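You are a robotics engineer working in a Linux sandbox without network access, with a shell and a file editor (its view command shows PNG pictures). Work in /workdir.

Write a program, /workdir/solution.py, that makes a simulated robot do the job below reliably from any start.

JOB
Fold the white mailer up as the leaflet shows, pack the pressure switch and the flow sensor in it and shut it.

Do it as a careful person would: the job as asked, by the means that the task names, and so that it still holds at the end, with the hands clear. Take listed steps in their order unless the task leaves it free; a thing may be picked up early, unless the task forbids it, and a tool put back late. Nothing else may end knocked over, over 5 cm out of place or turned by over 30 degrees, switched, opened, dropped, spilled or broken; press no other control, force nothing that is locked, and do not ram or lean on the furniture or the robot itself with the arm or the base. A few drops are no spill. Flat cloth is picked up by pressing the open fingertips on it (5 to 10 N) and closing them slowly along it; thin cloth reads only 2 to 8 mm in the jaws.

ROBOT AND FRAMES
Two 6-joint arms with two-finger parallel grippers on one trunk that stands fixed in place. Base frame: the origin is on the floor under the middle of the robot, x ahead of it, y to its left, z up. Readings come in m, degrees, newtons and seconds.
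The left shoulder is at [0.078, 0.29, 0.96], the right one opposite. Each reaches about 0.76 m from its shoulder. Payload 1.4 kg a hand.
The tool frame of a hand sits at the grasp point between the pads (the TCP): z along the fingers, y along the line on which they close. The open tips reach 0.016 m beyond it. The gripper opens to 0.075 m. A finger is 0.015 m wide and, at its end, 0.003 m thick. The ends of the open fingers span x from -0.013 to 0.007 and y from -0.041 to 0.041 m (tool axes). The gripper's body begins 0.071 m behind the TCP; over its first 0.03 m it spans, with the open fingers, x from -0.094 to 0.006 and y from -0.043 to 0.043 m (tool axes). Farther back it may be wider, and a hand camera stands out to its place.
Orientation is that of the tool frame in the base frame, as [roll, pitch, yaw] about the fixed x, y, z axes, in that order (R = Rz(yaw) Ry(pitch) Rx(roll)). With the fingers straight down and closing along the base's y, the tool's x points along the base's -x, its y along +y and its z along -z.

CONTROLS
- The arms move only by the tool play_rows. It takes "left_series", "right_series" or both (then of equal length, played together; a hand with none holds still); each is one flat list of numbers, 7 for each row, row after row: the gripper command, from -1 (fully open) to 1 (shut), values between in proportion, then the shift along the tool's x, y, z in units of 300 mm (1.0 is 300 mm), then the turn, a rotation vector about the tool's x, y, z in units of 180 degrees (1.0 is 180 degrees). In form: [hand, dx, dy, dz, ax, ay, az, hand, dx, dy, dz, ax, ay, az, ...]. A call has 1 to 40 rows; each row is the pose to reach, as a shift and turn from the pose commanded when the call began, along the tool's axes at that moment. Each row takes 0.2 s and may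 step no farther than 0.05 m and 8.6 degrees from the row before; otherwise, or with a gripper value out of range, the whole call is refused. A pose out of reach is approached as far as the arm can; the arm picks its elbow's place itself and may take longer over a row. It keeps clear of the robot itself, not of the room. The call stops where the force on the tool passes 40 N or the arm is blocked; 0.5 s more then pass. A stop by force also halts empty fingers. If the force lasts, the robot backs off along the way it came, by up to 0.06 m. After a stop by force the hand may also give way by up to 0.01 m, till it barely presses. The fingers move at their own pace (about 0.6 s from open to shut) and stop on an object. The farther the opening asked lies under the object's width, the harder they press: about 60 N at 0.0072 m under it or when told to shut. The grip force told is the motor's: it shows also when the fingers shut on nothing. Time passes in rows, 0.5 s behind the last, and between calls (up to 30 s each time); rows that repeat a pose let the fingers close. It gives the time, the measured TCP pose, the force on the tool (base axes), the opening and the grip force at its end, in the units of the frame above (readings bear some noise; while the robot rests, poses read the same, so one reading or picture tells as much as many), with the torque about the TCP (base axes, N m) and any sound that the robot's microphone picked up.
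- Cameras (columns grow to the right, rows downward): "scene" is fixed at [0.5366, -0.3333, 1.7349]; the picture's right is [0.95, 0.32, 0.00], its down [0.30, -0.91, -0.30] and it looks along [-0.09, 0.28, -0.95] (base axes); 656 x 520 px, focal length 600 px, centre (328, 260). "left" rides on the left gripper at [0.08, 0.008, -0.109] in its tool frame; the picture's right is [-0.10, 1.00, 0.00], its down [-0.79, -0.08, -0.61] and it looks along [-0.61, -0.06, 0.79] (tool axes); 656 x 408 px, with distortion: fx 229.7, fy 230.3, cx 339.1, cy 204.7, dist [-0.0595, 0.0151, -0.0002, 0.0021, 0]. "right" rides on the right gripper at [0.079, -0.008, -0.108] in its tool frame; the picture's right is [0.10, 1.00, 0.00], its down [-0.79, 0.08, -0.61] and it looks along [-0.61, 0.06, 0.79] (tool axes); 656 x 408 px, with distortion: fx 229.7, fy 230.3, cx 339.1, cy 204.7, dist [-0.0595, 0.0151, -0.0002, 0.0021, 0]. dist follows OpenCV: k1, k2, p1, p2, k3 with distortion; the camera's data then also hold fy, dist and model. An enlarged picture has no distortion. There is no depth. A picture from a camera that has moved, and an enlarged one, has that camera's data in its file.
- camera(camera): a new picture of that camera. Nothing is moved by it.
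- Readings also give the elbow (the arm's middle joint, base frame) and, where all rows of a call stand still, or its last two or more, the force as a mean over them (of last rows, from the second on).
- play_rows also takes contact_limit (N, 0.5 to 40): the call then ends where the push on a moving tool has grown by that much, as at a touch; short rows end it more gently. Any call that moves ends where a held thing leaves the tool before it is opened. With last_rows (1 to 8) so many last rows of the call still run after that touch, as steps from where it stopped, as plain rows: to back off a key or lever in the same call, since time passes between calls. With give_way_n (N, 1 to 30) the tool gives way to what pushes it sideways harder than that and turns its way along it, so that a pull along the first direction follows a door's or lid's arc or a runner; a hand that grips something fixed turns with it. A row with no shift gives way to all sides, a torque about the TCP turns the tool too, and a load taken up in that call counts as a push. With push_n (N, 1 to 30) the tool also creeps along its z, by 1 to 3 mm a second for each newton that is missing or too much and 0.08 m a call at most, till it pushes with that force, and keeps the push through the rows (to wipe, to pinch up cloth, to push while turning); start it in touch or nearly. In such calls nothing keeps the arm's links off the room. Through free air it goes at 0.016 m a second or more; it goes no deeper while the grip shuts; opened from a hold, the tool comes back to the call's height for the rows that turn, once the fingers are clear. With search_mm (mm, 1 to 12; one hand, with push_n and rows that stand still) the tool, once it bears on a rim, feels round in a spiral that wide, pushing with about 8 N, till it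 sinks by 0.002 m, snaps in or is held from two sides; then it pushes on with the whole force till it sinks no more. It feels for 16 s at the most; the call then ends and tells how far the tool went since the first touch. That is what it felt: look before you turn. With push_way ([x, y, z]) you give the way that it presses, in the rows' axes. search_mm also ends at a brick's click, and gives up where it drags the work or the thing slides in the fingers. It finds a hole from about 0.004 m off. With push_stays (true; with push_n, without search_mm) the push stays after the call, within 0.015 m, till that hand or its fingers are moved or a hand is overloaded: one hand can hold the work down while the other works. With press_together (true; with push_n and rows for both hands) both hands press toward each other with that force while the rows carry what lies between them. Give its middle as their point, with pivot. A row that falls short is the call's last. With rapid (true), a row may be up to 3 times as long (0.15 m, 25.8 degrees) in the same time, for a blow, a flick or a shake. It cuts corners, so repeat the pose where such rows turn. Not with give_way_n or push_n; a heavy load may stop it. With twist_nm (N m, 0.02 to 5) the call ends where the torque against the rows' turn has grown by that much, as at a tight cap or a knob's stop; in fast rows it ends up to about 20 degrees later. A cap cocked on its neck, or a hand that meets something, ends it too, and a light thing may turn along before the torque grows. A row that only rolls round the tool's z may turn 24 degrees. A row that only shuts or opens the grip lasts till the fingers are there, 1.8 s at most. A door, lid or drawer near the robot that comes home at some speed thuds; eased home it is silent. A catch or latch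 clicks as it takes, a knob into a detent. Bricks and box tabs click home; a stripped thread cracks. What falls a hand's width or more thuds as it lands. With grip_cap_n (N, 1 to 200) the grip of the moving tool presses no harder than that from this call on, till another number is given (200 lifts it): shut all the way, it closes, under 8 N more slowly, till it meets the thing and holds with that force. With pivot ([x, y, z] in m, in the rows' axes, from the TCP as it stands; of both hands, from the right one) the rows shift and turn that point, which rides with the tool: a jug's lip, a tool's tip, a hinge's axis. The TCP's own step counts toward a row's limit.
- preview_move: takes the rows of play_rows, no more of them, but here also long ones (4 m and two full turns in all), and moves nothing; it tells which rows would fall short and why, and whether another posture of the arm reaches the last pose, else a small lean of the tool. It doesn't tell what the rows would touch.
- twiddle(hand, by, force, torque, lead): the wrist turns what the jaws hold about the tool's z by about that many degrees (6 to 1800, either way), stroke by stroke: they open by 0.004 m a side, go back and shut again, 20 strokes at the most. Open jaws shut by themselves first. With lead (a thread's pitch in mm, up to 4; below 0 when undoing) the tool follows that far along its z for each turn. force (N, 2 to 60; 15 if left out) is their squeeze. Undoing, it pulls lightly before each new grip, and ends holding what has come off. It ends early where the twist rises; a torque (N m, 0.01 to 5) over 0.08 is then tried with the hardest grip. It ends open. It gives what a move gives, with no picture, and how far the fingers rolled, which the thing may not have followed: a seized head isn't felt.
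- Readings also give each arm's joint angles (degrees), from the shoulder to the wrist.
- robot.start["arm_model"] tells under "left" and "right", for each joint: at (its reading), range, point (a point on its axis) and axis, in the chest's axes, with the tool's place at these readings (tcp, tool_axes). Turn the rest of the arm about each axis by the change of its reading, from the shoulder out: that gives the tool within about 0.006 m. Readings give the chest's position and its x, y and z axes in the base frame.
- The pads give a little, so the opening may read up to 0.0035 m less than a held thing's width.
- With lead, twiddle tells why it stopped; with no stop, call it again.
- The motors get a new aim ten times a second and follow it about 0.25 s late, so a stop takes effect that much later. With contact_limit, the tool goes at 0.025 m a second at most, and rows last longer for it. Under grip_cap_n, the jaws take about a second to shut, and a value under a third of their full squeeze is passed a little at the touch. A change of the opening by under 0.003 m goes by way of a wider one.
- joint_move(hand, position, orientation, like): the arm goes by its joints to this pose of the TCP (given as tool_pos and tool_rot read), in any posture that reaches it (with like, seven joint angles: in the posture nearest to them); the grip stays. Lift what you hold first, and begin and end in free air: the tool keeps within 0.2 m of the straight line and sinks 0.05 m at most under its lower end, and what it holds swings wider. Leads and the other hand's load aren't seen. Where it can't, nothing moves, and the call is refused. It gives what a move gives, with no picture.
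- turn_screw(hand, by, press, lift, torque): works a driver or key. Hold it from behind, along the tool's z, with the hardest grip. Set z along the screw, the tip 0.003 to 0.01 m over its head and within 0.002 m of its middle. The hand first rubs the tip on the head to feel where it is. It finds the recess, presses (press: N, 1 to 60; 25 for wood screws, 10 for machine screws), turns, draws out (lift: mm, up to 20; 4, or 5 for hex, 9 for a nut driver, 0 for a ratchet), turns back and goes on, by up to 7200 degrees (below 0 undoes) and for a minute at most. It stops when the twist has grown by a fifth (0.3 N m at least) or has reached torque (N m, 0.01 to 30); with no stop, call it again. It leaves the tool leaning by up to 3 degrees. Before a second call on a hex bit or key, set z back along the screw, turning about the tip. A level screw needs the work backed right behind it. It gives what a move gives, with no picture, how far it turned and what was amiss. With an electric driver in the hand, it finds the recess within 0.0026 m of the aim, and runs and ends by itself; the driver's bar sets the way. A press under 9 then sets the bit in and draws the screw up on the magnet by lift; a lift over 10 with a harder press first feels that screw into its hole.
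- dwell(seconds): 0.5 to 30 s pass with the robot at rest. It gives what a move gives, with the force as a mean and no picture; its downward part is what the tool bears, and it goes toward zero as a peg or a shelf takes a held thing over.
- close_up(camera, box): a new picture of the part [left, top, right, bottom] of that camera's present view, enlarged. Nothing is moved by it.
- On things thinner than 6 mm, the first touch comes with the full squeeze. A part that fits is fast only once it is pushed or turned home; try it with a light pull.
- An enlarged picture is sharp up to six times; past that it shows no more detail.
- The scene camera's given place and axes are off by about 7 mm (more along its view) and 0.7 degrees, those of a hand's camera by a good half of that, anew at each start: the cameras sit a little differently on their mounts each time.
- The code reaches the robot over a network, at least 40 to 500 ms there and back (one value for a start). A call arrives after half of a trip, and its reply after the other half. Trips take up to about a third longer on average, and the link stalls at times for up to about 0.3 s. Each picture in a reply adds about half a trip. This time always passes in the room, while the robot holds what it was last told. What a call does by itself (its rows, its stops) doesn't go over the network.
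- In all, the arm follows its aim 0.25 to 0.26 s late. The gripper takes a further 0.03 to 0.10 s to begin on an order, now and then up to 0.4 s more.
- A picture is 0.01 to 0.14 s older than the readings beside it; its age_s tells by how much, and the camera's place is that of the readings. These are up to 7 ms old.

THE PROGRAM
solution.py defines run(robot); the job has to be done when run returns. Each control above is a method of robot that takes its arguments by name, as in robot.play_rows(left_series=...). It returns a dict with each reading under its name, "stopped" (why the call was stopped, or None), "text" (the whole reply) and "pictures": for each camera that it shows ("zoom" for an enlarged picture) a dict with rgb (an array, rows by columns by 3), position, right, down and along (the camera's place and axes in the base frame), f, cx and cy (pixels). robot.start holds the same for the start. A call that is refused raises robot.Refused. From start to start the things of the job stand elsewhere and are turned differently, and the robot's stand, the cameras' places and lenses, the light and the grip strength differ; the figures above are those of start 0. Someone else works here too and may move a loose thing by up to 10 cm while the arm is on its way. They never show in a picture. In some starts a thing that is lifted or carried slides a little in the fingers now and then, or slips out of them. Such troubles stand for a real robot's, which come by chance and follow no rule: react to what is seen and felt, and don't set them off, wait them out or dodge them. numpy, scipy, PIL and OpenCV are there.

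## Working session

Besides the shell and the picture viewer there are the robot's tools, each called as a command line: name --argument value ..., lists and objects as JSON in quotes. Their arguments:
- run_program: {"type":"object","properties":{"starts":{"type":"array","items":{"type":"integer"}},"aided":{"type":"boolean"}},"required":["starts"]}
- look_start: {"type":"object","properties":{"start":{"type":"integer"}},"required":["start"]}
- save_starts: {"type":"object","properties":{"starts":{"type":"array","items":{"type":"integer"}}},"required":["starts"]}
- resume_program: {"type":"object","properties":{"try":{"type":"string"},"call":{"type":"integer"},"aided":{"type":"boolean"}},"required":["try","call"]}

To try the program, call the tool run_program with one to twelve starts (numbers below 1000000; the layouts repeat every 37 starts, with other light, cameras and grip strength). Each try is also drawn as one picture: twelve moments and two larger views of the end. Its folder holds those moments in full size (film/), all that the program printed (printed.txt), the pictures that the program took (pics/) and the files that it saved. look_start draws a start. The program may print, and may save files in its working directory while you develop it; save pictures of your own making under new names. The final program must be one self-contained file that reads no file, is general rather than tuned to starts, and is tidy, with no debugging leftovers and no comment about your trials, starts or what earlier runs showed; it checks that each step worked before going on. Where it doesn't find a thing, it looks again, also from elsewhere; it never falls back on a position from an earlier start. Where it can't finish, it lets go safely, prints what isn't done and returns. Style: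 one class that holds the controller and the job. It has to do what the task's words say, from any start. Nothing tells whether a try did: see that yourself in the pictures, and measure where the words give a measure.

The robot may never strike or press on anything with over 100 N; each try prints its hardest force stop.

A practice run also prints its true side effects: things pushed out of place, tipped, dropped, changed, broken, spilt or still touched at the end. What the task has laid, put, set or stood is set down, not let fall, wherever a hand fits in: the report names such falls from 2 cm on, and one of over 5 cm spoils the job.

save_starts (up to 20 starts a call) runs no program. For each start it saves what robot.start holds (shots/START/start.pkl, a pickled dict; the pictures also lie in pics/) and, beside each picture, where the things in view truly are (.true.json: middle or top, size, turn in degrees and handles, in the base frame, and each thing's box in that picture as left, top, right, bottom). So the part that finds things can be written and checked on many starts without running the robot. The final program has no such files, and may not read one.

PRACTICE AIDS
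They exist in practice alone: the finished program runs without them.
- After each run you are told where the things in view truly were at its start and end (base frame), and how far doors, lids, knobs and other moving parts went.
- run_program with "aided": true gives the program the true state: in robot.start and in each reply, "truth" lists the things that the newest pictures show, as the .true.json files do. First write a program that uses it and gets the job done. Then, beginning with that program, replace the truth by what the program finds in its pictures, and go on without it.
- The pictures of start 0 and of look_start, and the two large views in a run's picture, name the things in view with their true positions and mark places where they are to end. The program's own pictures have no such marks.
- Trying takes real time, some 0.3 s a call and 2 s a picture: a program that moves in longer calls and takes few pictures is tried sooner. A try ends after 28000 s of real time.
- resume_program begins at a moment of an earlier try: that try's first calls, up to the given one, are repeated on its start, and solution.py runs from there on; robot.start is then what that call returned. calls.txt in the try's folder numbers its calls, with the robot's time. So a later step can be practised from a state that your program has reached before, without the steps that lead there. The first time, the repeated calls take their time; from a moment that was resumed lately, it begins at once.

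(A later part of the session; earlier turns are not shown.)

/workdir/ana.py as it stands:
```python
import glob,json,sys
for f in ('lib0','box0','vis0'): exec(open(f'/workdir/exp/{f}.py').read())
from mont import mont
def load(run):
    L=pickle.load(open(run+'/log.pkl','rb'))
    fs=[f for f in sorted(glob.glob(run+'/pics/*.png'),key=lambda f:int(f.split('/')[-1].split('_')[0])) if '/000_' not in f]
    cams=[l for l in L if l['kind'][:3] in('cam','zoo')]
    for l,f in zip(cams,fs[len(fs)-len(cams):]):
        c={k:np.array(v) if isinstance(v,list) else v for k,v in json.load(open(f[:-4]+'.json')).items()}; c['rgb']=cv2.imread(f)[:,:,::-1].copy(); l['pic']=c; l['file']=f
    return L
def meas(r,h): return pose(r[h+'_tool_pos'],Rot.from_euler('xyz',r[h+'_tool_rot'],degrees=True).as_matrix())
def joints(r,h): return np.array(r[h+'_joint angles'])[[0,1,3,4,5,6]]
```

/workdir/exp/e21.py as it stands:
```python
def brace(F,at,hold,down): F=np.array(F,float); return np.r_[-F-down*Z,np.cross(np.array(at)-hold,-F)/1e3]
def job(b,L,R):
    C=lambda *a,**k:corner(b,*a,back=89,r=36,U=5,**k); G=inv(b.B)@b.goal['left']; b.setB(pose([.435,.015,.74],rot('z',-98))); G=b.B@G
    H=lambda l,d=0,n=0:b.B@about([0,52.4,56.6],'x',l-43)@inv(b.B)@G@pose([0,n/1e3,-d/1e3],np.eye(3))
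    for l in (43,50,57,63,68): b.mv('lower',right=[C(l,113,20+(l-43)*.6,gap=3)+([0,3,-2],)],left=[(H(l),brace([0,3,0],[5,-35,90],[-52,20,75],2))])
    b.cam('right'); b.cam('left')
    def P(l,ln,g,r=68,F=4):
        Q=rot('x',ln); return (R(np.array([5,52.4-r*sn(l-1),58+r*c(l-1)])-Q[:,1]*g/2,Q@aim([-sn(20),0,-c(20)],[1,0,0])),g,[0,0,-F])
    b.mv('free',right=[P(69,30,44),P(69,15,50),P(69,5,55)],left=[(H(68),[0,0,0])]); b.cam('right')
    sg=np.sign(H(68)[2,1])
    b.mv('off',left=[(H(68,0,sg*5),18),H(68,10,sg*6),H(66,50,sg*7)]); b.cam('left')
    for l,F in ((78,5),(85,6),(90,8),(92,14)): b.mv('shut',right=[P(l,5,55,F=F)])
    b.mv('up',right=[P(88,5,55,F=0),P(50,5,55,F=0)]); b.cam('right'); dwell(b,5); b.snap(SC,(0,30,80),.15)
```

View /workdir/v/a.png

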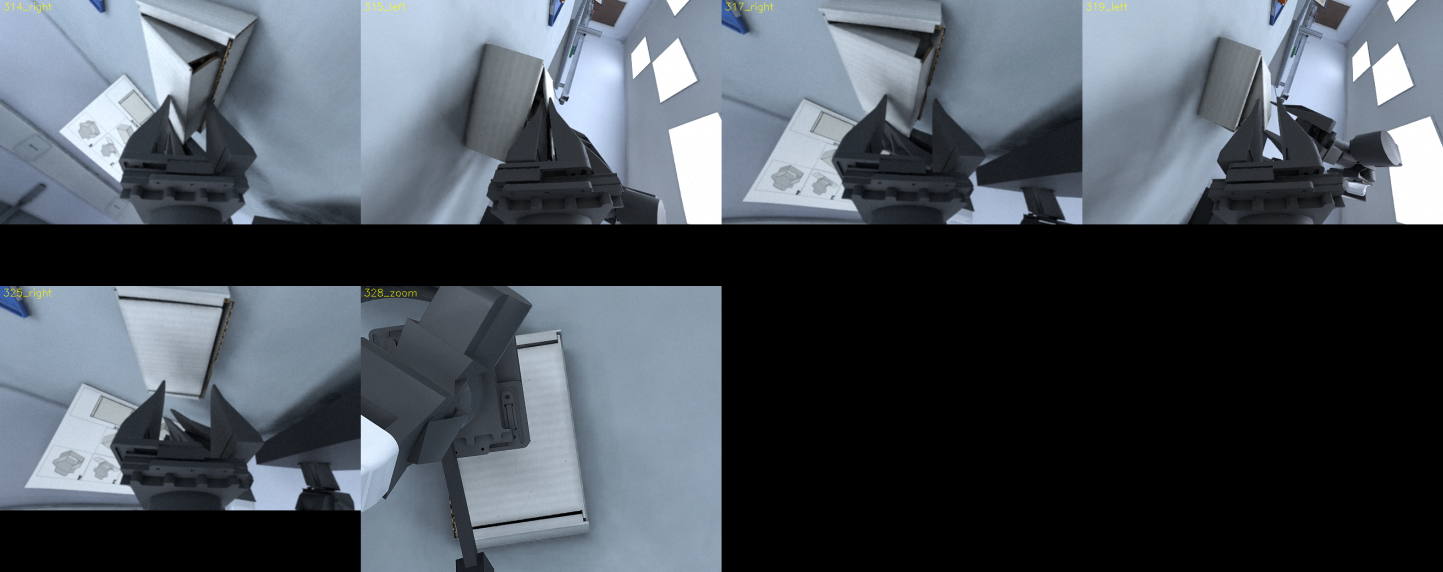

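View /workdir/v/lay.png

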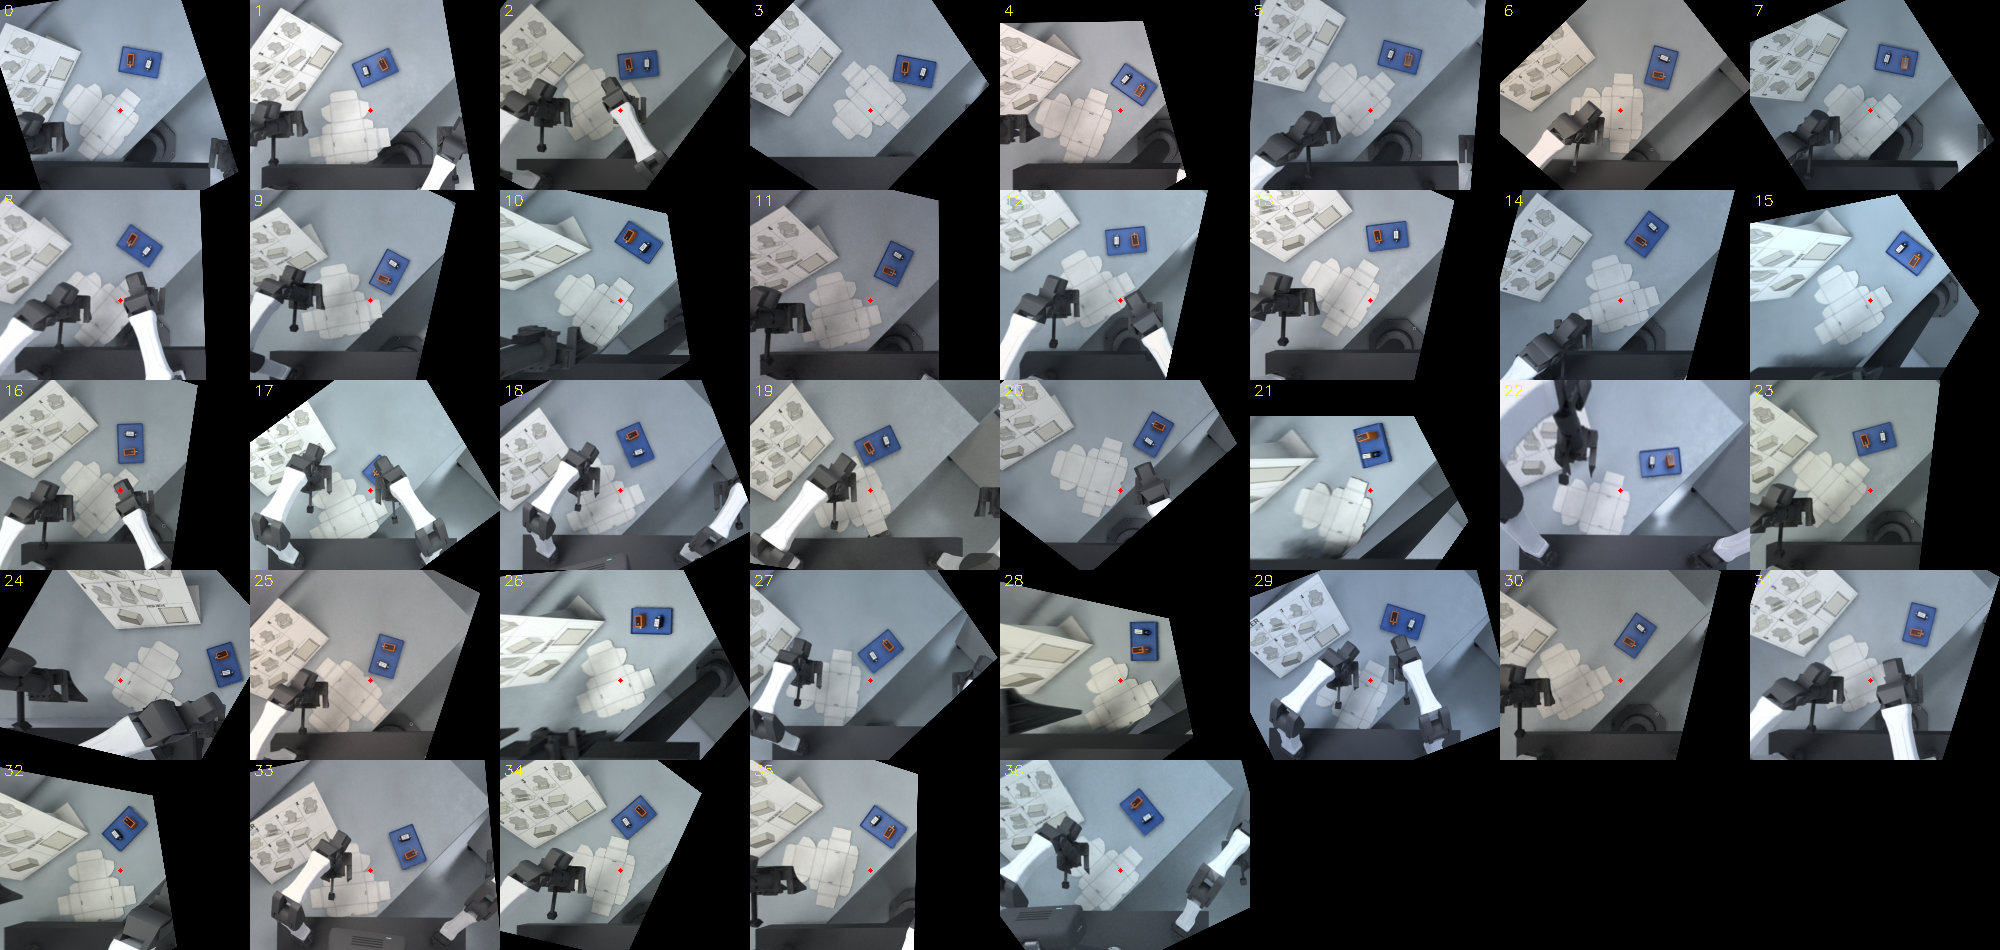

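```bash
cd /workdir; cat lay.py; cp exp/e21.py exp/e22_lidclose.py; cat runs/038_start14/out.txt | cut -c1-150; tail -32 runs/038_start14/solution.py | head -26; cat runs/039_start14/out.txt | cut -c1-150
```

```text
from ana import *
def back(c,p,z):
    d=c['along']+c['right']*(p[0]-c['cx'])/c['f']+c['down']*(p[1]-c['cy'])/c['f']; return c['position']+d*(z-c['position'][2])/d[2]
S={s:pickle.load(open(f'shots/{s}/start.pkl','rb'))['pictures']['scene'] for s in range(37)}
np.set_printoptions(precision=3)
for s,ps in ((9,[(75,203),(190,184),(236,500)]),(4,[(912-656,593-520),(783-656,575-520)]),(19,[(1197-656,377),(1170-656,377)]),(32,[(1567-1312,663-520),(1440-1312,654-520)])):
    print(s,[back(S[s],p,0.893) for p in ps])
c=S[21]; X=back(c,(351,743-520),0.893); print(X,[(z,project(c,[.16,.41,z]).round()) for z in (.893,.85,.83,.81,.79)])
ims=[]
for s in range(37):
    y,x=np.meshgrid(np.arange(.6,-.65,-.005),np.arange(.95,0,-.005)); p=project(S[s],np.stack([x,y,0*x+.742],-1)).astype('f4')
    im=cv2.remap(cv2.GaussianBlur(S[s]['rgb'][:,:,::-1],(0,0),1),p[...,0],p[...,1],cv2.INTER_LINEAR); cv2.putText(im,str(s),(3,15),0,.5,(0,255,255)); cv2.circle(im,(120,110),2,(0,0,255),-1); ims.append(im)
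mont('v/a.png',ims,8)
38 round: L c[50 -116 4] t[49.2 -116.3 5.4] F[0.4 1.6 -0.4] o18 box[0 0 2] -40 0 |
40 in: L c[50 -95 4] t[50.4 -97.5 5.7] F[0.1 3.2 -2. ] o18 |
41 peek: |
42 lift: L c[50 -88 29] t[49.4 -89.1 25.9] F[0.6 0.1 0.7] o18 box[0 4 9] -40 2 |
43 pinch: L c[50 -90 24] t[49.2 -88. 26.9] F[0.4 -1.4 -1.5] o2 box[0 3 4] -40 2 | back=2 front=24
44 peek: |
45 fold: L c[50 -84 34] t[49.4 -81.8 34.7] F[-0.5 -2. -3.1] o2 box[0 4 3] -40 2 | front=39
46 fold: L c[50 -75 41] t[49.9 -72.4 41.1] F[-0.2 -1.8 -2.2] o2 box[0 4 2] -39 1 | back=1 front=56
47 fold: L c[50 -59 47] t[49.3 -57.5 46.2] F[-0.5 -1.2 -1.7] o2 box[0 4 2] -39 0 | front=77
48 back: L c[50 -86 32] t[50.6 -85.2 33. ] F[-0.7 0. 0.4] o2 box[1 1 2] -40 1 | front=41
49 deep: L c[50 -68 16] t[49.7 -67.8 17.3] F[0.4 0.9 -0.8] o16 box[1 1 2] -40 0 | front=37
50 peek: |
51 pinch: L c[50 -68 16] t[49.4 -67.4 17. ] F[-0.1 0.4 -0.2] o2 box[1 1 2] -39 0 | front=42
52 fold: L c[50 -62 21] t[44.5 -59. 20.3] F[2.5 -0.1 -5.9] o2 box[-2 7 1] -43 0 | front=58
53 fold: L c[50 -55 23] t[44.7 -51.7 22.9] F[3. -0.6 -8.1] o2 | front=78
54 fold: L c[50 -48 23] t[45.4 -45. 23.2] F[3.8 -2.2 -10. ] o2 box[-2 7 1] -42 0 | front=98
55 fold: L c[50 -40 21] t[47.9 -38.6 20.4] F[2.4 -2.6 -7.2] o2 box[-1 4 1] -40 0 | front=120
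56 fold: L c[50 -36 17] t[48.7 -35. 17.2] F[1.7 -2.4 -5.4] o2 box[0 4 1] -40 0 | front=134
57 fold: L c[50 -33 14] t[50.4 -33. 16.4] F[1.4 -2.2 -5.8] o2 box[1 3 3] -40 1 | fear_l=-7 fear_r=-7 front=142
59 dwell: box[1 3 1] -40 0 | fear_l=-17 fear_r=-17 front=144
60 back: L c[50 -52 23] t[51.2 -51.9 24.2] F[-0.3 0.1 -2.2] o2 box[1 1 2] -40 0 | fear_l=-5 fear_r=-5 front=88
61 open: L c[50 -55 91] t[50.7 -53.5 92.5] F[0.1 -0.3 -1.3] o30 | front=84
62 snap: |
def fix(b):
    if not DRY: b.setB(b.state()[0])
def peek(b,h,w=55):
    b.zoom(h,[(345 if h=='right' else 333)-w,188-w*.62,(345 if h=='right' else 333)+w,188+w*.62]); b.report('peek',[])
import base64
D=pickle.loads(base64.b64decode(b'gASVSQ8AAAAAAAB9lCiMBW1vZGVslH2UKIwEbGVmdJR9lCiMAmF0lF2UKEdARJMzMzMzM0dAJxmZmZmZmkcAAAAAAAAAAEdAVM4UeuFHrkdAVUUeuFHrhUdAVpR64UeuFEdARHMzMzMzM2WMBXJhbmdllF2UKF2UKEfAYoAAAAAAAEdAZaAAAAAAAGVdlChHwFYAAAAAAABHQF2AAAAAAABlXZQoRwAAAAAAAAAARwAAAAAAAAAAZV2UKEdAAAAAAAAAAEdAZeAAAAAAAGVdlChHwFYAAAAAAABHQFYAAAAAAABlXZQoR0AAAAAAAAAAR0BmQAAAAAAAZV2UKEfAXYAAAAAAAEdAXYAAAAAAAGVljAVwb2ludJRdlChdlChHP664UeuFHrhHP9MzMzMzMzNHv6Tw2ETQE6llXZQoRz+zMzMzMzMzRz/SWu5jH4oJRwAAAAAAAAAAZV2UKEc/szMzMzMzM0c/0lruYx+KCUcAAAAAAAAAAGVdlChHP71jiGWUr09HP9AgxJul41RHP9COinHeaa1lXZQoRz/TWoWHk92YRz+2jbi6xxDLRz/TFBIFvAGjZV2UKEc/1UYKpkwvg0c/r752yLQ5WEc/zLKV6eGwimVdlChHP9NhE0BOpKlHP7aNuLrHEMtHP8gqmTC+De1lZYwEYXhpc5RdlChdlChHAAAAAAAAAABHAAAAAAAAAABHv/AAAAAAAABlXZQoRz/lDlYEGJN1Rz/oGJN0vGp/RwAAAAAAAAAAZV2UKEcAAAAAAAAAAEcAAAAAAAAAAEcAAAAAAAAAAGVdlChHP+UOVgQYk3VHP+gYk3S8an9HAAAAAAAAAABlXZQoRz/lDlYEGJN1Rz/oGJN0vGp/RwAAAAAAAAAAZV2UKEc/6BiTdLxqf0e/5Q5WBBiTdUc/ZvAGjbi6x2VdlChHv3fBvaURnOBHv2OpKjBVMmFHP/AAAAAAAABlZYwGc2xpZGVzlF2UKImJiYmJiYlljAN0Y3CUXZQoRz/QnUlRgqmTRz+2rn1WbPQfRz+tcKPXCj1xZYwJdG9vbF9heGVzlF2UKF2UKEe/8AAAAAAAAEc/cgW8AaNuL0e/d8G9pRGc4GVdlChHP3Gc4HX2/SJHP/AAAAAAAABHP2OpKjBVMmFlXZQoRz93wb2lEZzgRz9jqSowVTJhR7/wAAAAAAAAZWV1jAVyaWdodJR9lChoBV2UKEfARH64UeuFH0dAN4zMzMzMzUcAAAAAAAAAAEdAVJj1wo9cKUdAUnAAAAAAAEdAVqKPXCj1w0fARFHrhR64UmVoB12UKF2UKEfAYoAAAAAAAEdAZaAAAAAAAGVdlChHwFYAAAAAAABHQF2AAAAAAABlXZQoRwAAAAAAAAAARwAAAAAAAAAAZV2UKEdAAAAAAAAAAEdAZeAAAAAAAGVdlChHwFYAAAAAAABHQFYAAAAAAABlXZQoR0AAAAAAAAAAR0BmQAAAAAAAZV2UKEfAXYAAAAAAAEdAXYAAAAAAAGVlaBBdlChdlChHP664UeuFHrhHv9MzMzMzMzNHv6Tw2ETQE6llXZQoRz+zOcDr7fpER7/UCdSVGCqZRwAAAAAAAAAAZV2UKEc/sznA6+36REe/1AnUlRgqmUcAAAAAAAAAAGVdlChHP8PNNahYeT5Hv9h3mmtQsPJHP8752yLQ5WBlXZQoRz/WFHrhR64U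R7/hhfBvaURnRz/Nwo9cKPXDZV2UKEc/2AGjbi6xxEe/4lyR0U47zUc/xFBIFvAGjmVdlChHP9YXwb2lEZ1Hv+GLrHEMspZHP7+KCQLeANJlZWgZXZQoXZQoRwAAAAAAAAAARwAAAAAAAAAARz/wAAAAAAAAZV2UKEc/5P3ztkWhy0c/6CdSVGCqZUcAAAAAAAAAAGVdlChHAAAAAAAAAABHAAAAAAAAAABHAAAAAAAAAABlXZQoRz/k/fO2RaHLRz/oJ1JUYKplRwAAAAAAAAAAZV2UKEc/5P3ztkWhy0c/6CdSVGCqZUcAAAAAAAAAAGVdlChHv+gnUlRgqmVHP+T987ZFoctHv3aHKwIMSbplXZQoR79hNATqSowVR7+F6eGwiaAnR7/v/y5I6KceZWVoIl2UKImJiYmJiYllaCRdlChHP9NB8hLXcxlHv+GUr08NhE1Hv3+KCQLeANJlaCZdlChdlChHv/AAAAAAAABHP3j8UEgW8AdHP2BiTdLxqfxlXZQoRz94/FBIFvAHRz/v/y5I6KceR7+F6eGwiaAnZV2UKEe/YTQE6kqMFUe/henhsImgJ0e/7/8uSOinHmVldXWMA2NhbJR9lChoA4wWbnVtcHkuX2NvcmUubXVsdGlhcnJheZSMDF9yZWNvbnN0cnVjdJSTlIwFbnVtcHmUjAduZGFycmF5lJOUSwCFlEMBYpSHlFKUKEsBSw+FlGhRjAVkdHlwZZSTlIwCZjiUiYiHlFKUKEsDjAE8lE5OTkr/////Sv////9LAHSUYolDeOSLAyPImME/KzilvVtcxj81qHTc5CnOP8KYJsWypPC/jMBV2qTStD8100YVbXLJP6EOw182O8I/6/M4wFhJ67+JfbcWbiYLQAYSLIn+kM0/8qJ4CHQMlT/ZcELw3PleP+QuMrLz4Oq/OyVegJNDz794pLf7k5sQQJR0lGJoK2hQaFNLAIWUaFWHlFKUKEsBSw+FlGhdiUN4mfvQVQce0b/rH6v3bfnQP5RfyhIknsk/pO78bRFgAUCdh6p2Xd3fv1V3ta4Vk/e/WEsQHqN0B8A0oG5WvV70P9mipy00WPW/IO0adyz9sT86UM6S1GDFP0SF4/S848U/2aOgMNaRJkD5yDsql5r1P/Dk+KlzfvA/lHSUYnWMAUKUaFBoU0sAhZRoVYeUUpQoSwFLBEsEhpRoWowCZjiUiYiHlFKUKEsDaF5OTk5K/////0r/////SwB0lGKJQ4AaoJDwhSHTP44Nr6lxie4/AAAAAAAAAAC/YX7JIF3XP44Nr6lxie6/GqCQ8IUh0z8AAAAAAAAAAOCDxX3X21s/AAAAAAAAAAAAAAAAAAAAAAAAAAAAAPA/7nw/NV665z8AAAAAAAAAAAAAAAAAAAAAAAAAAAAAAAAAAAAAAADwP5R0lGKMAnNjlH2UKIwIcG9zaXRpb26UaFBoU0sAhZRoVYeUUpQoSwFLA4WUaFqMAmY4lImIh5RSlChLA2heTk5OSv////9K/////0sAdJRiiUMYUdobfGEy3T/TvOMUHcnNvyo6kst/SP0/lHSUYowFcmlnaHSUaFBoU0sAhZRoVYeUUpQoSwFLA4WUaHyJQxgH8BZIUPzuPwAAAAAAANC/AAAAAAAAAACUdJRijARkb3dulGhQaFNLAIWUaFWHlFKUKEsBSwOFlGh8iUMY1lbsL7snz7/PZtXnaivuv7ivA+eMKM2/lHSUYowFYWxvbmeUaFBoU0sAhZRoVYeUUpQoSwFLA4WUaHyJQxjJdr6fGi+tP1uxv+yePMw/uK8D54wo77+UdJRijAFmlEdAgl2ZmZmZmowCY3iUR0B0gAAAAAAAjAJjeZRHQHBAAAAAAACMBWFnZV9zlEc/r752yLQ5WHWMBXN0YXRllCh9lCiMBGxlZnSUaFBoU0sAhZRoVYeUUpQoSwFLBEsEhpRoWowCZjiUiYiHlFKUKEsDaF5OTk5K/////0r/////SwB0lGKJQ4Bm1I2XLFDov/yQdfmNguM/zOEn63rozL+MS58u2grUP/i5cnEkzuQ/6ioLuO/a5j8klrGUOpbQv9zymJMiBaA/GSjPpt73aj/TrzzK/f/Vv6WQhmC+DO6/ycAzxcTP6T8AAAAAAAAAAAAAAAAAAAAAAAAAAAAAAAAAAAAAAADwP5R0lGKMBXJpZ2h0lGhQaFNLAIWUaFWHlFKUKEsBSwRLBIaUaFqMAmY4lImIh5RSlChLA2heTk5OSv////9K/////0sAdJRiiUOAZUQAur+P7L8JEeJivwvbP4isqf20JcQ/7GkzlTn6zj/235iqZ6LaP2x0ydmSAO0/siJAa7XMsr+Lo2AcdaHYv+V2PXNwO8a/KiPUWKR3Bb81lJx4fIPvvzF9jooiMO4/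AAAAAAAAAAAAAAAAAAAAAAAAAAAAAAAAAAAAAAAA8D+UdJRidX2UKGibRz+zMzMzMzMzaKZHAAAAAAAAAAB1SyUofZQoaJtoUGhTSwCFlGhVh5RSlChLAUsESwSGlGiiiUOAcvjI+t5U6L/TALg41qbjP+ughSwGEcu/Pn8Nag4S1D9kw1uQt8jkPzjrR2SDAec/h0leK7Cvz7+beZPsAlugPwAAAAAAAAAA3M0A0BvW1L/LtP4rsEHuv16YGdmnyuk/AAAAAAAAAAAAAAAAAAAAAAAAAAAAAAAAAAAAAAAA8D+UdJRiaKZoUGhTSwCFlGhVh5RSlChLAUsESwSGlGitiUOANKggXpYM7b9NKMMVocLZP+Tv7gJ0Mr4/9AH76Kz6zj/zD/5aBazZPxugwuQtSu0/07gTp6KSor/UpjiP5ELYv6OjgYCaYL+/MTfW1DR2jT8CtwQdYcHvv4cHMhnnLe4/AAAAAAAAAAAAAAAAAAAAAAAAAAAAAAAAAAAAAAAA8D+UdJRidX2UKGibaFBoU0sAhZRoVYeUUpQoSwFLA4WUaFqMAmY4lImIh5RSlChLA2heTk5OSv////9K/////0sAdJRiiUMYAAAAAAAAAAAAAAAAAAAAAAAAAAAAAAAAlHSUYmimaFBoU0sAhZRoVYeUUpQoSwFLA4WUaK2JQxgAAAAAAAAAAAAAAAAAAAAAAAAAAAAAAACUdJRidX2UKGibaFBoU0sAhZRoVYeUUpQoSwFLA4WUaKKJQxgAAAAAAAAAAAAAAAAAwENAAAAAAAAAMECUdJRiaKZoUGhTSwCFlGhVh5RSlChLAUsDhZRoxolDGAAAAAAAAAAAAAAAAAAAAIAAAAAAAAAwQJR0lGJ1aFBoU0sAhZRoVYeUUpQoSwFLBEsEhpRoxolDgHL4yPreVOg/ZMNbkLfI5D8AAAAAAAAAAN8rCeZN8Ng/ZMNbkLfI5L9y+Mj63lToPwAAAAAAAAAAuwN2msctsT8AAAAAAAAAAAAAAAAAAAAAAAAAAAAA8D+uR+F6FK7nPwAAAAAAAAAAAAAAAAAAAAAAAAAAAAAAAAAAAAAAAPA/lHSUYn2UjAVmcm9udJRHQCHMzMzMzM1zdJR0lHUu'))
SC=D['sc']
def job(b,L,R):
    fix(b); U=50
    def P(a,r,o=0,sl=20,ah=None):
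        w=lambda a:np.array([0,-c(a),sn(a)]); n=np.array([0,sn(a),c(a)])
        return L(np.array([U,-51.5,1.5])+r*w(a)+o*n,aim(-w(ah or a)*c(sl)+[sn(sl),0,0],[-1,0,0]),pt=(0,0,16))
    Rm=b.B[:3,:3].T@P(30,50)[:3,:3]; lo=(0,-np.sign(Rm[2,1])*9,16)
    b.mv('round',left=[(L([U,-120,40],Rm,pt=lo),18),L([U,-116,4])]); b.cam('left')
    b.mv('in',left=[L([U,-95,4])],step=.006); peek(b,'left')
    b.mv('lift',left=[P(28,45,7)])
    b.mv('pinch',left=[(P(30,45),0)]*3); peek(b,'left')
    for a in (45,60,80): b.mv('fold',left=[(P(a,46),[0,0,-3])])
    b.mv('back',left=[(P(a,46),[0,0,0]) for a in (60,42)])
    b.mv('deep',left=[(P(42,46),16),P(42,22)]); peek(b,'left')
    b.mv('pinch',left=[(P(42,22),0)]*3)
    for a in (60,80,100,120,135,145): b.mv('fold',left=[(P(a,22,sl=30),[0,0,-4])])
    b.cam('left'); dwell(b,5)
    b.mv('back',left=[(P(a,22,sl=30),[0,0,-2]) for a in (130,115,100,88)])
    b.mv('open',left=[(P(88,22,sl=30),30,[0,0,0]),P(88,90)])
    b.snap(SC)
63 away: L c[-150 60 150] t[-149.4 61.9 150.3] F[-0.1 -0.5 -0.2] o70 box[0 0 2] -40 0 |
64 over: R c[45 -61 91] t[45. -62.5 90.6] F[-0.2 0.2 0.3] o30 |
65 pinch: R c[45 -55 31] t[44.8 -55.1 32.3] F[-0.6 0.3 -1.5] o2 box[1 -1 2] -40 0 |
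66 tilt: R c[45 -78 18] t[45.5 -76.3 18.3] F[0.4 -3.5 1.8] o2 box[0 0 18] -40 18 | front=52
67 carry: R c[45 -78 21] t[45.7 -78.6 19.5] F[-0.6 2.2 -1.1] o2 box[1 -3 18] -42 18 |
69 snap: |
70 ear: L c[-134 109 54] t[-133.7 109.3 53.9] F[-1.5 -1. 1. ] o70 |
72 in: L c[-97 77 43] t[-96.8 76.6 45.9] F[-1.9 -0.3 -1.7] o70 box[1 -3 17] -42 18 |
74 pinch: L c[-97 77 43] t[-96.4 77.1 44.4] F[0.4 0.2 -0.2] o2 box[2 -2 17] -42 17 |
75 off: R c[45 -131 54] t[46.7 -131.4 53.1] F[-0.6 -1.2 0.5] o40 box[1 -3 17] -42 17 | front=67
76 park: R c[108 -413 187] t[108.2 -413.4 186.2] F[-0.2 -0.2 3.9] o40 |
77 fold: L c[-97 67 64] t[-97.8 64.2 67.8] F[-0.5 0.6 -2.7] o2 box[1 -9 25] -42 26 | back=8
78 fold: L c[-97 71 51] t[-97.1 66. 56.7] F[1.4 0.5 -3.7] o2 box[2 -6 17] -42 18 | back=24
79 fold: L c[-97 72 26] t[-98.2 69.4 28.8] F[2.6 -0.4 -6. ] o2 box[1 -4 2] -42 1 | back=46
80 fold: L c[-97 63 32] t[-97.8 57.9 33.4] F[1.4 1.2 -5.9] o2 box[1 -6 3] -42 1 | back=67
81 fold: L c[-97 52 34] t[-95.1 46.5 36.1] F[2.6 2.5 -7.6] o2 box[3 -9 3] -44 1 | back=87 bear_l=2 outer_l=2 wing_l=1
82 fold: L c[-97 35 30] t[-92.5 31.1 32. ] F[0.1 2.3 -4.4] o2 box[7 -10 2] -46 0 | back=118 bear_l=3 outer_l=-0
83 fold: L c[-97 27 23] t[-93.7 26.1 27. ] F[0.8 2.1 -5.4] o2 box[6 -4 2] -44 0 | back=136 bear_l=2 bear_r=-1 outer_l=-1 top_l=2
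84 snap: |
85 dwell: box[6 -2 3] -43 1 | bear_l=-0 outer_l=0
86 back: L c[-97 54 34] t[-94.3 54.9 36.7] F[1.3 -0.5 -4.8] o2 box[6 2 3] -43 1 | back=87 outer_l=1
87 open: L c[-149 57 81] t[-148.5 57.7 81.2] F[-0.3 -0.6 -0.4] o30 box[6 1 1] -42 0 | back=77
88 snap: |
```

```bash
cd /workdir; for r in 035 036 037; do echo "## $r"; awk '/^def job/,/^def run/' runs/${r}_start14/solution.py | cut -c1-260; cut -c1-140 runs/${r}_start14/out.txt; done
```

```text
## 035
def job(b,L,R):
    O=lambda a,t=0:rot('x',-a)@rot('y',t)@aim([0,0,-1],[-1,0,0])
    sg=np.sign(O(0)[1,1]); p=np.array([-35,-44,3.])
    G=lambda a,g,k=None,N=22:(L(p,O(a),pt=(0,sg*(g/2+2),16)),g if k is None else k,[0,0,-N])
    b.mv('close',left=[G(-3,63,N=13)]*3+[G(-3,63)])
    for a in (10,20,32,45): b.mv('tilt',left=[G(a,64-a/15,0)],grip_cap_n=12,turn=5)
    b.mv('back',left=[G(35,62,0)],grip_cap_n=12)
    b.mv('open',left=[G(35,75,N=12),G(5,75,N=12)],grip_cap_n=200)
    b.mv('close',left=[G(5,58,0,18)],grip_cap_n=10)
    for a in (15,25,35,45,50,50):
        g=58 if DRY else b.last['left_opening']*1e3
        b.mv('tilt',left=[G(a,g-3,0,18)],grip_cap_n=10)
    b.cam('left'); dwell(b,5)
    b.mv('open',left=[G(50,70,N=5)],grip_cap_n=200)
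    b.mv('up',left=[G(50,70,N=0),L(p+[0,30,40])])
    b.snap(SC)

def run(robot):
33 close: L c[-35 -44 3] t[-34.6 -47. 2.2] F[0.1 0.9 -21.5] o65 box[-6 -4 1] -40 0 |
34 tilt: L c[-35 -44 3] t[-34.4 -43.8 2.3] F[-0.1 -0.2 -20.9] o64 | front=14
35 tilt: L c[-35 -44 3] t[-34.3 -42.4 2.1] F[0. -0.6 -21. ] o63 | front=26
36 tilt: L c[-35 -44 3] t[-33.1 -37.7 -3.5] F[0.3 0.4 -15. ] o38 | front=13
37 tilt: L c[-35 -44 3] t[-31.3 -31.7 -12.1] F[0.6 1.3 -10.6] o16 box[-5 -6 1] -40 0 |
38 back: L c[-35 -44 3] t[-29.9 -27.8 -11.8] F[0.6 -0.2 -8. ] o1 box[-4 -7 1] -39 0 |
39 open: L c[-35 -44 3] t[-32.3 -50.9 3.3] F[-0.5 2.4 -13.6] o74 |
40 close: L c[-35 -44 3] t[-32.2 -52. 2.8] F[-0.4 2.2 -18.6] o59 box[-5 -8 1] -39 0 |
41 tilt: L c[-35 -44 3] t[-32. -53.3 2.3] F[-0.5 3.2 -15.2] o52 box[-4 -5 1] -40 0 | front=20
42 tilt: L c[-35 -44 3] t[-31.9 -55.4 3.2] F[-0.3 4.9 -13.8] o52 | front=30
43 tilt: L c[-35 -44 3] t[-33.3 -55.3 4.4] F[0. 0. 0.] o39 box[-4 -4 2] -40 0 | front=13 STOP
## 036
def job(b,L,R):
    O=lambda a,t=0:rot('x',-a)@rot('y',t)@aim([0,0,-1],[-1,0,0])
    sg=np.sign(O(0)[1,1]); p=np.array([-35,-44,3.])
    G=lambda a,g,k=None,N=22:(L(p,O(a),pt=(0,sg*(g/2+2),16)),g if k is None else k,[0,0,-N])
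    b.mv('close',left=[G(-3,63,N=13)]*3+[G(-3,63)])
    b.mv('tilt',left=[G(19,63,0)],grip_cap_n=14,turn=5); dwell(b,3)
    b.mv('open',left=[G(19,75,N=8)],grip_cap_n=200)
    b.mv('up',left=[G(19,75,N=0),L(p+[0,0,35])]); fix(b)
    def P(a,r,o=0,sl=25,hinge=a0 if 0 else None):
        w=np.array([0,-c(a),sn(a)]); n=np.array([0,sn(a),c(a)])
        return L(np.array([-30,-51.5,1.5])+r*w+o*n,aim(-w*c(sl)+[sn(sl),0,0],[-1,0,0]),pt=(0,0,16))
    Rm=b.B[:3,:3].T@P(30,50)[:3,:3]; lo=(0,-np.sign(Rm[2,1])*9,16)
    b.mv('round',left=[(L([-30,-120,40],Rm,pt=lo),18),L([-30,-116,5.5])]); b.cam('left')
    b.mv('in',left=[L([-30,-96,5.5])],step=.006); b.cam('left')
    b.mv('lift',left=[P(30,43,7)])
    b.mv('pinch',left=[(P(30,43),0)]*3); b.cam('left')
    for a in (45,60,80,100,120,135,145): b.mv('fold',left=[(P(a,43),[0,0,-4])])
    b.cam('left'); dwell(b,5)
    b.mv('back',left=[(P(a,43),[0,0,-2]) for a in (130,115,100,88)])
    b.mv('open',left=[(P(88,43),30,[0,0,0]),P(88,90)])
    b.snap(SC)

def run(robot):
33 close: L c[-35 -44 3] t[-34.6 -47. 2.2] F[0.1 0.9 -21.5] o65 box[-6 -4 1] -40 0 |
34 tilt: L c[-35 -44 3] t[-34.2 -43. 2. ] F[-0.1 -0. -20.6] o62 | front=26
35 dwell: |
36 open: L c[-35 -44 3] t[-33.9 -45.7 3.7] F[-0.3 0.8 -9.1] o75 | front=9
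37 up: L c[-35 -44 38] t[-35.3 -45.2 36.5] F[0.3 0.9 2.7] o75 box[-6 -4 2] -40 0 |
38 round: L c[-30 -116 5] t[-29.8 -113.3 43.8] F[2.2 79.4 -215.6] o18 box[0 0 2] -40 0 | left hand out of reach, approached as far as the ar
## 037
def job(b,L,R):
    fix(b); U=50
    def P(a,r,o=0,sl=20,ah=None):
        w=lambda a:np.array([0,-c(a),sn(a)]); n=np.array([0,sn(a),c(a)])
        return L(np.array([U,-51.5,1.5])+r*w(a)+o*n,aim(-w(ah or a)*c(sl)+[sn(sl),0,0],[-1,0,0]),pt=(0,0,16))
    Rm=b.B[:3,:3].T@P(30,50)[:3,:3]; lo=(0,-np.sign(Rm[2,1])*9,16)
    b.mv('round',left=[(L([U,-120,40],Rm,pt=lo),18),L([U,-116,4])]); b.cam('left')
    b.mv('in',left=[L([U,-95,4])],step=.006); peek(b,'left')
    b.mv('lift',left=[P(28,45,7)])
    b.mv('pinch',left=[(P(30,45),0)]*3); peek(b,'left')
    for a in (45,60,80): b.mv('fold',left=[(P(a,46),[0,0,-3])])
    b.mv('back',left=[(P(a,46),[0,0,0]) for a in (60,42)])
    b.mv('deep',left=[(P(42,46),16),P(42,22)]); peek(b,'left')
    b.mv('pinch',left=[(P(42,22),0)]*3)
    for a in (60,80,100,120,135,145): b.mv('fold',left=[(P(a,22,sl=30),[0,0,-4])])
    b.cam('left'); dwell(b,5)
    b.mv('back',left=[(P(a,22,sl=30),[0,0,-2]) for a in (130,115,100,88)])
    b.mv('open',left=[(P(88,22,sl=30),30,[0,0,0]),P(88,90)])
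    b.snap(SC)

def run(robot):
38 round: L c[50 -116 4] t[51.3 -116.8 10.7] F[-1. -2.1 -7.1] o18 box[0 -1 8] -40 7 | front=7
40 in: L c[50 -95 4] t[51.1 -105. 11.3] F[-0.8 2.4 -4.6] o18 box[0 6 7] -40 6 | front=6
41 peek: |
42 lift: L c[50 -88 29] t[50.4 -89. 28.8] F[0.2 1.3 0. ] o18 box[-1 15 7] -41 5 | front=8
43 pinch: L c[50 -90 24] t[48.9 -88.8 23.1] F[-0.6 -2.2 0.8] o0 |
44 peek: |
45 fold: L c[50 -84 34] t[47.9 -86.3 27.4] F[-0.3 -1.4 1.3] o0 |
46 fold: L c[50 -75 41] t[47.7 -75.8 37.1] F[0.2 -1.2 0.5] o0 |
47 fold: L c[50 -59 47] t[45.3 -58.5 43.2] F[0.1 -0.6 1.2] o0 |
48 back: L c[50 -86 32] t[49.8 -86. 32.6] F[-0.9 0.8 0.3] o0 |
49 deep: L c[50 -68 16] t[49.1 -67.7 16.7] F[1.1 0.8 -0.5] o16 |
50 peek: |
51 pinch: L c[50 -68 16] t[47.6 -67.6 14.4] F[-0.5 -0.7 1.5] o0 |
52 fold: L c[50 -62 21] t[43.8 -63.1 14.2] F[-0.7 -1.3 1.4] o0 |
53 fold: L c[50 -55 23] t[40.9 -54. 17.2] F[-0.3 -0.5 1.3] o0 |
54 fold: L c[50 -48 23] t[41.1 -45.5 17.7] F[0.3 -0.6 -0.6] o0 |
55 fold: L c[50 -40 21] t[43.8 -35.9 14.9] F[1.7 -2.2 -2.7] o0 |
56 fold: L c[50 -36 17] t[46. -31.4 10.1] F[1.1 -2.2 -1.2] o0 |
57 fold: L c[50 -33 14] t[47.6 -30.8 8.1] F[1.7 -1.4 -1.5] o0 box[-1 15 6] -41 5 |
59 dwell: |
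60 back: L c[50 -52 23] t[46.1 -52.9 20.3] F[-0.8 0.5 1.7] o0 |
61 open: L c[50 -55 91] t[50.3 -54.5 92.1] F[0. -0.2 -0.9] o30 |
62 snap: |
```

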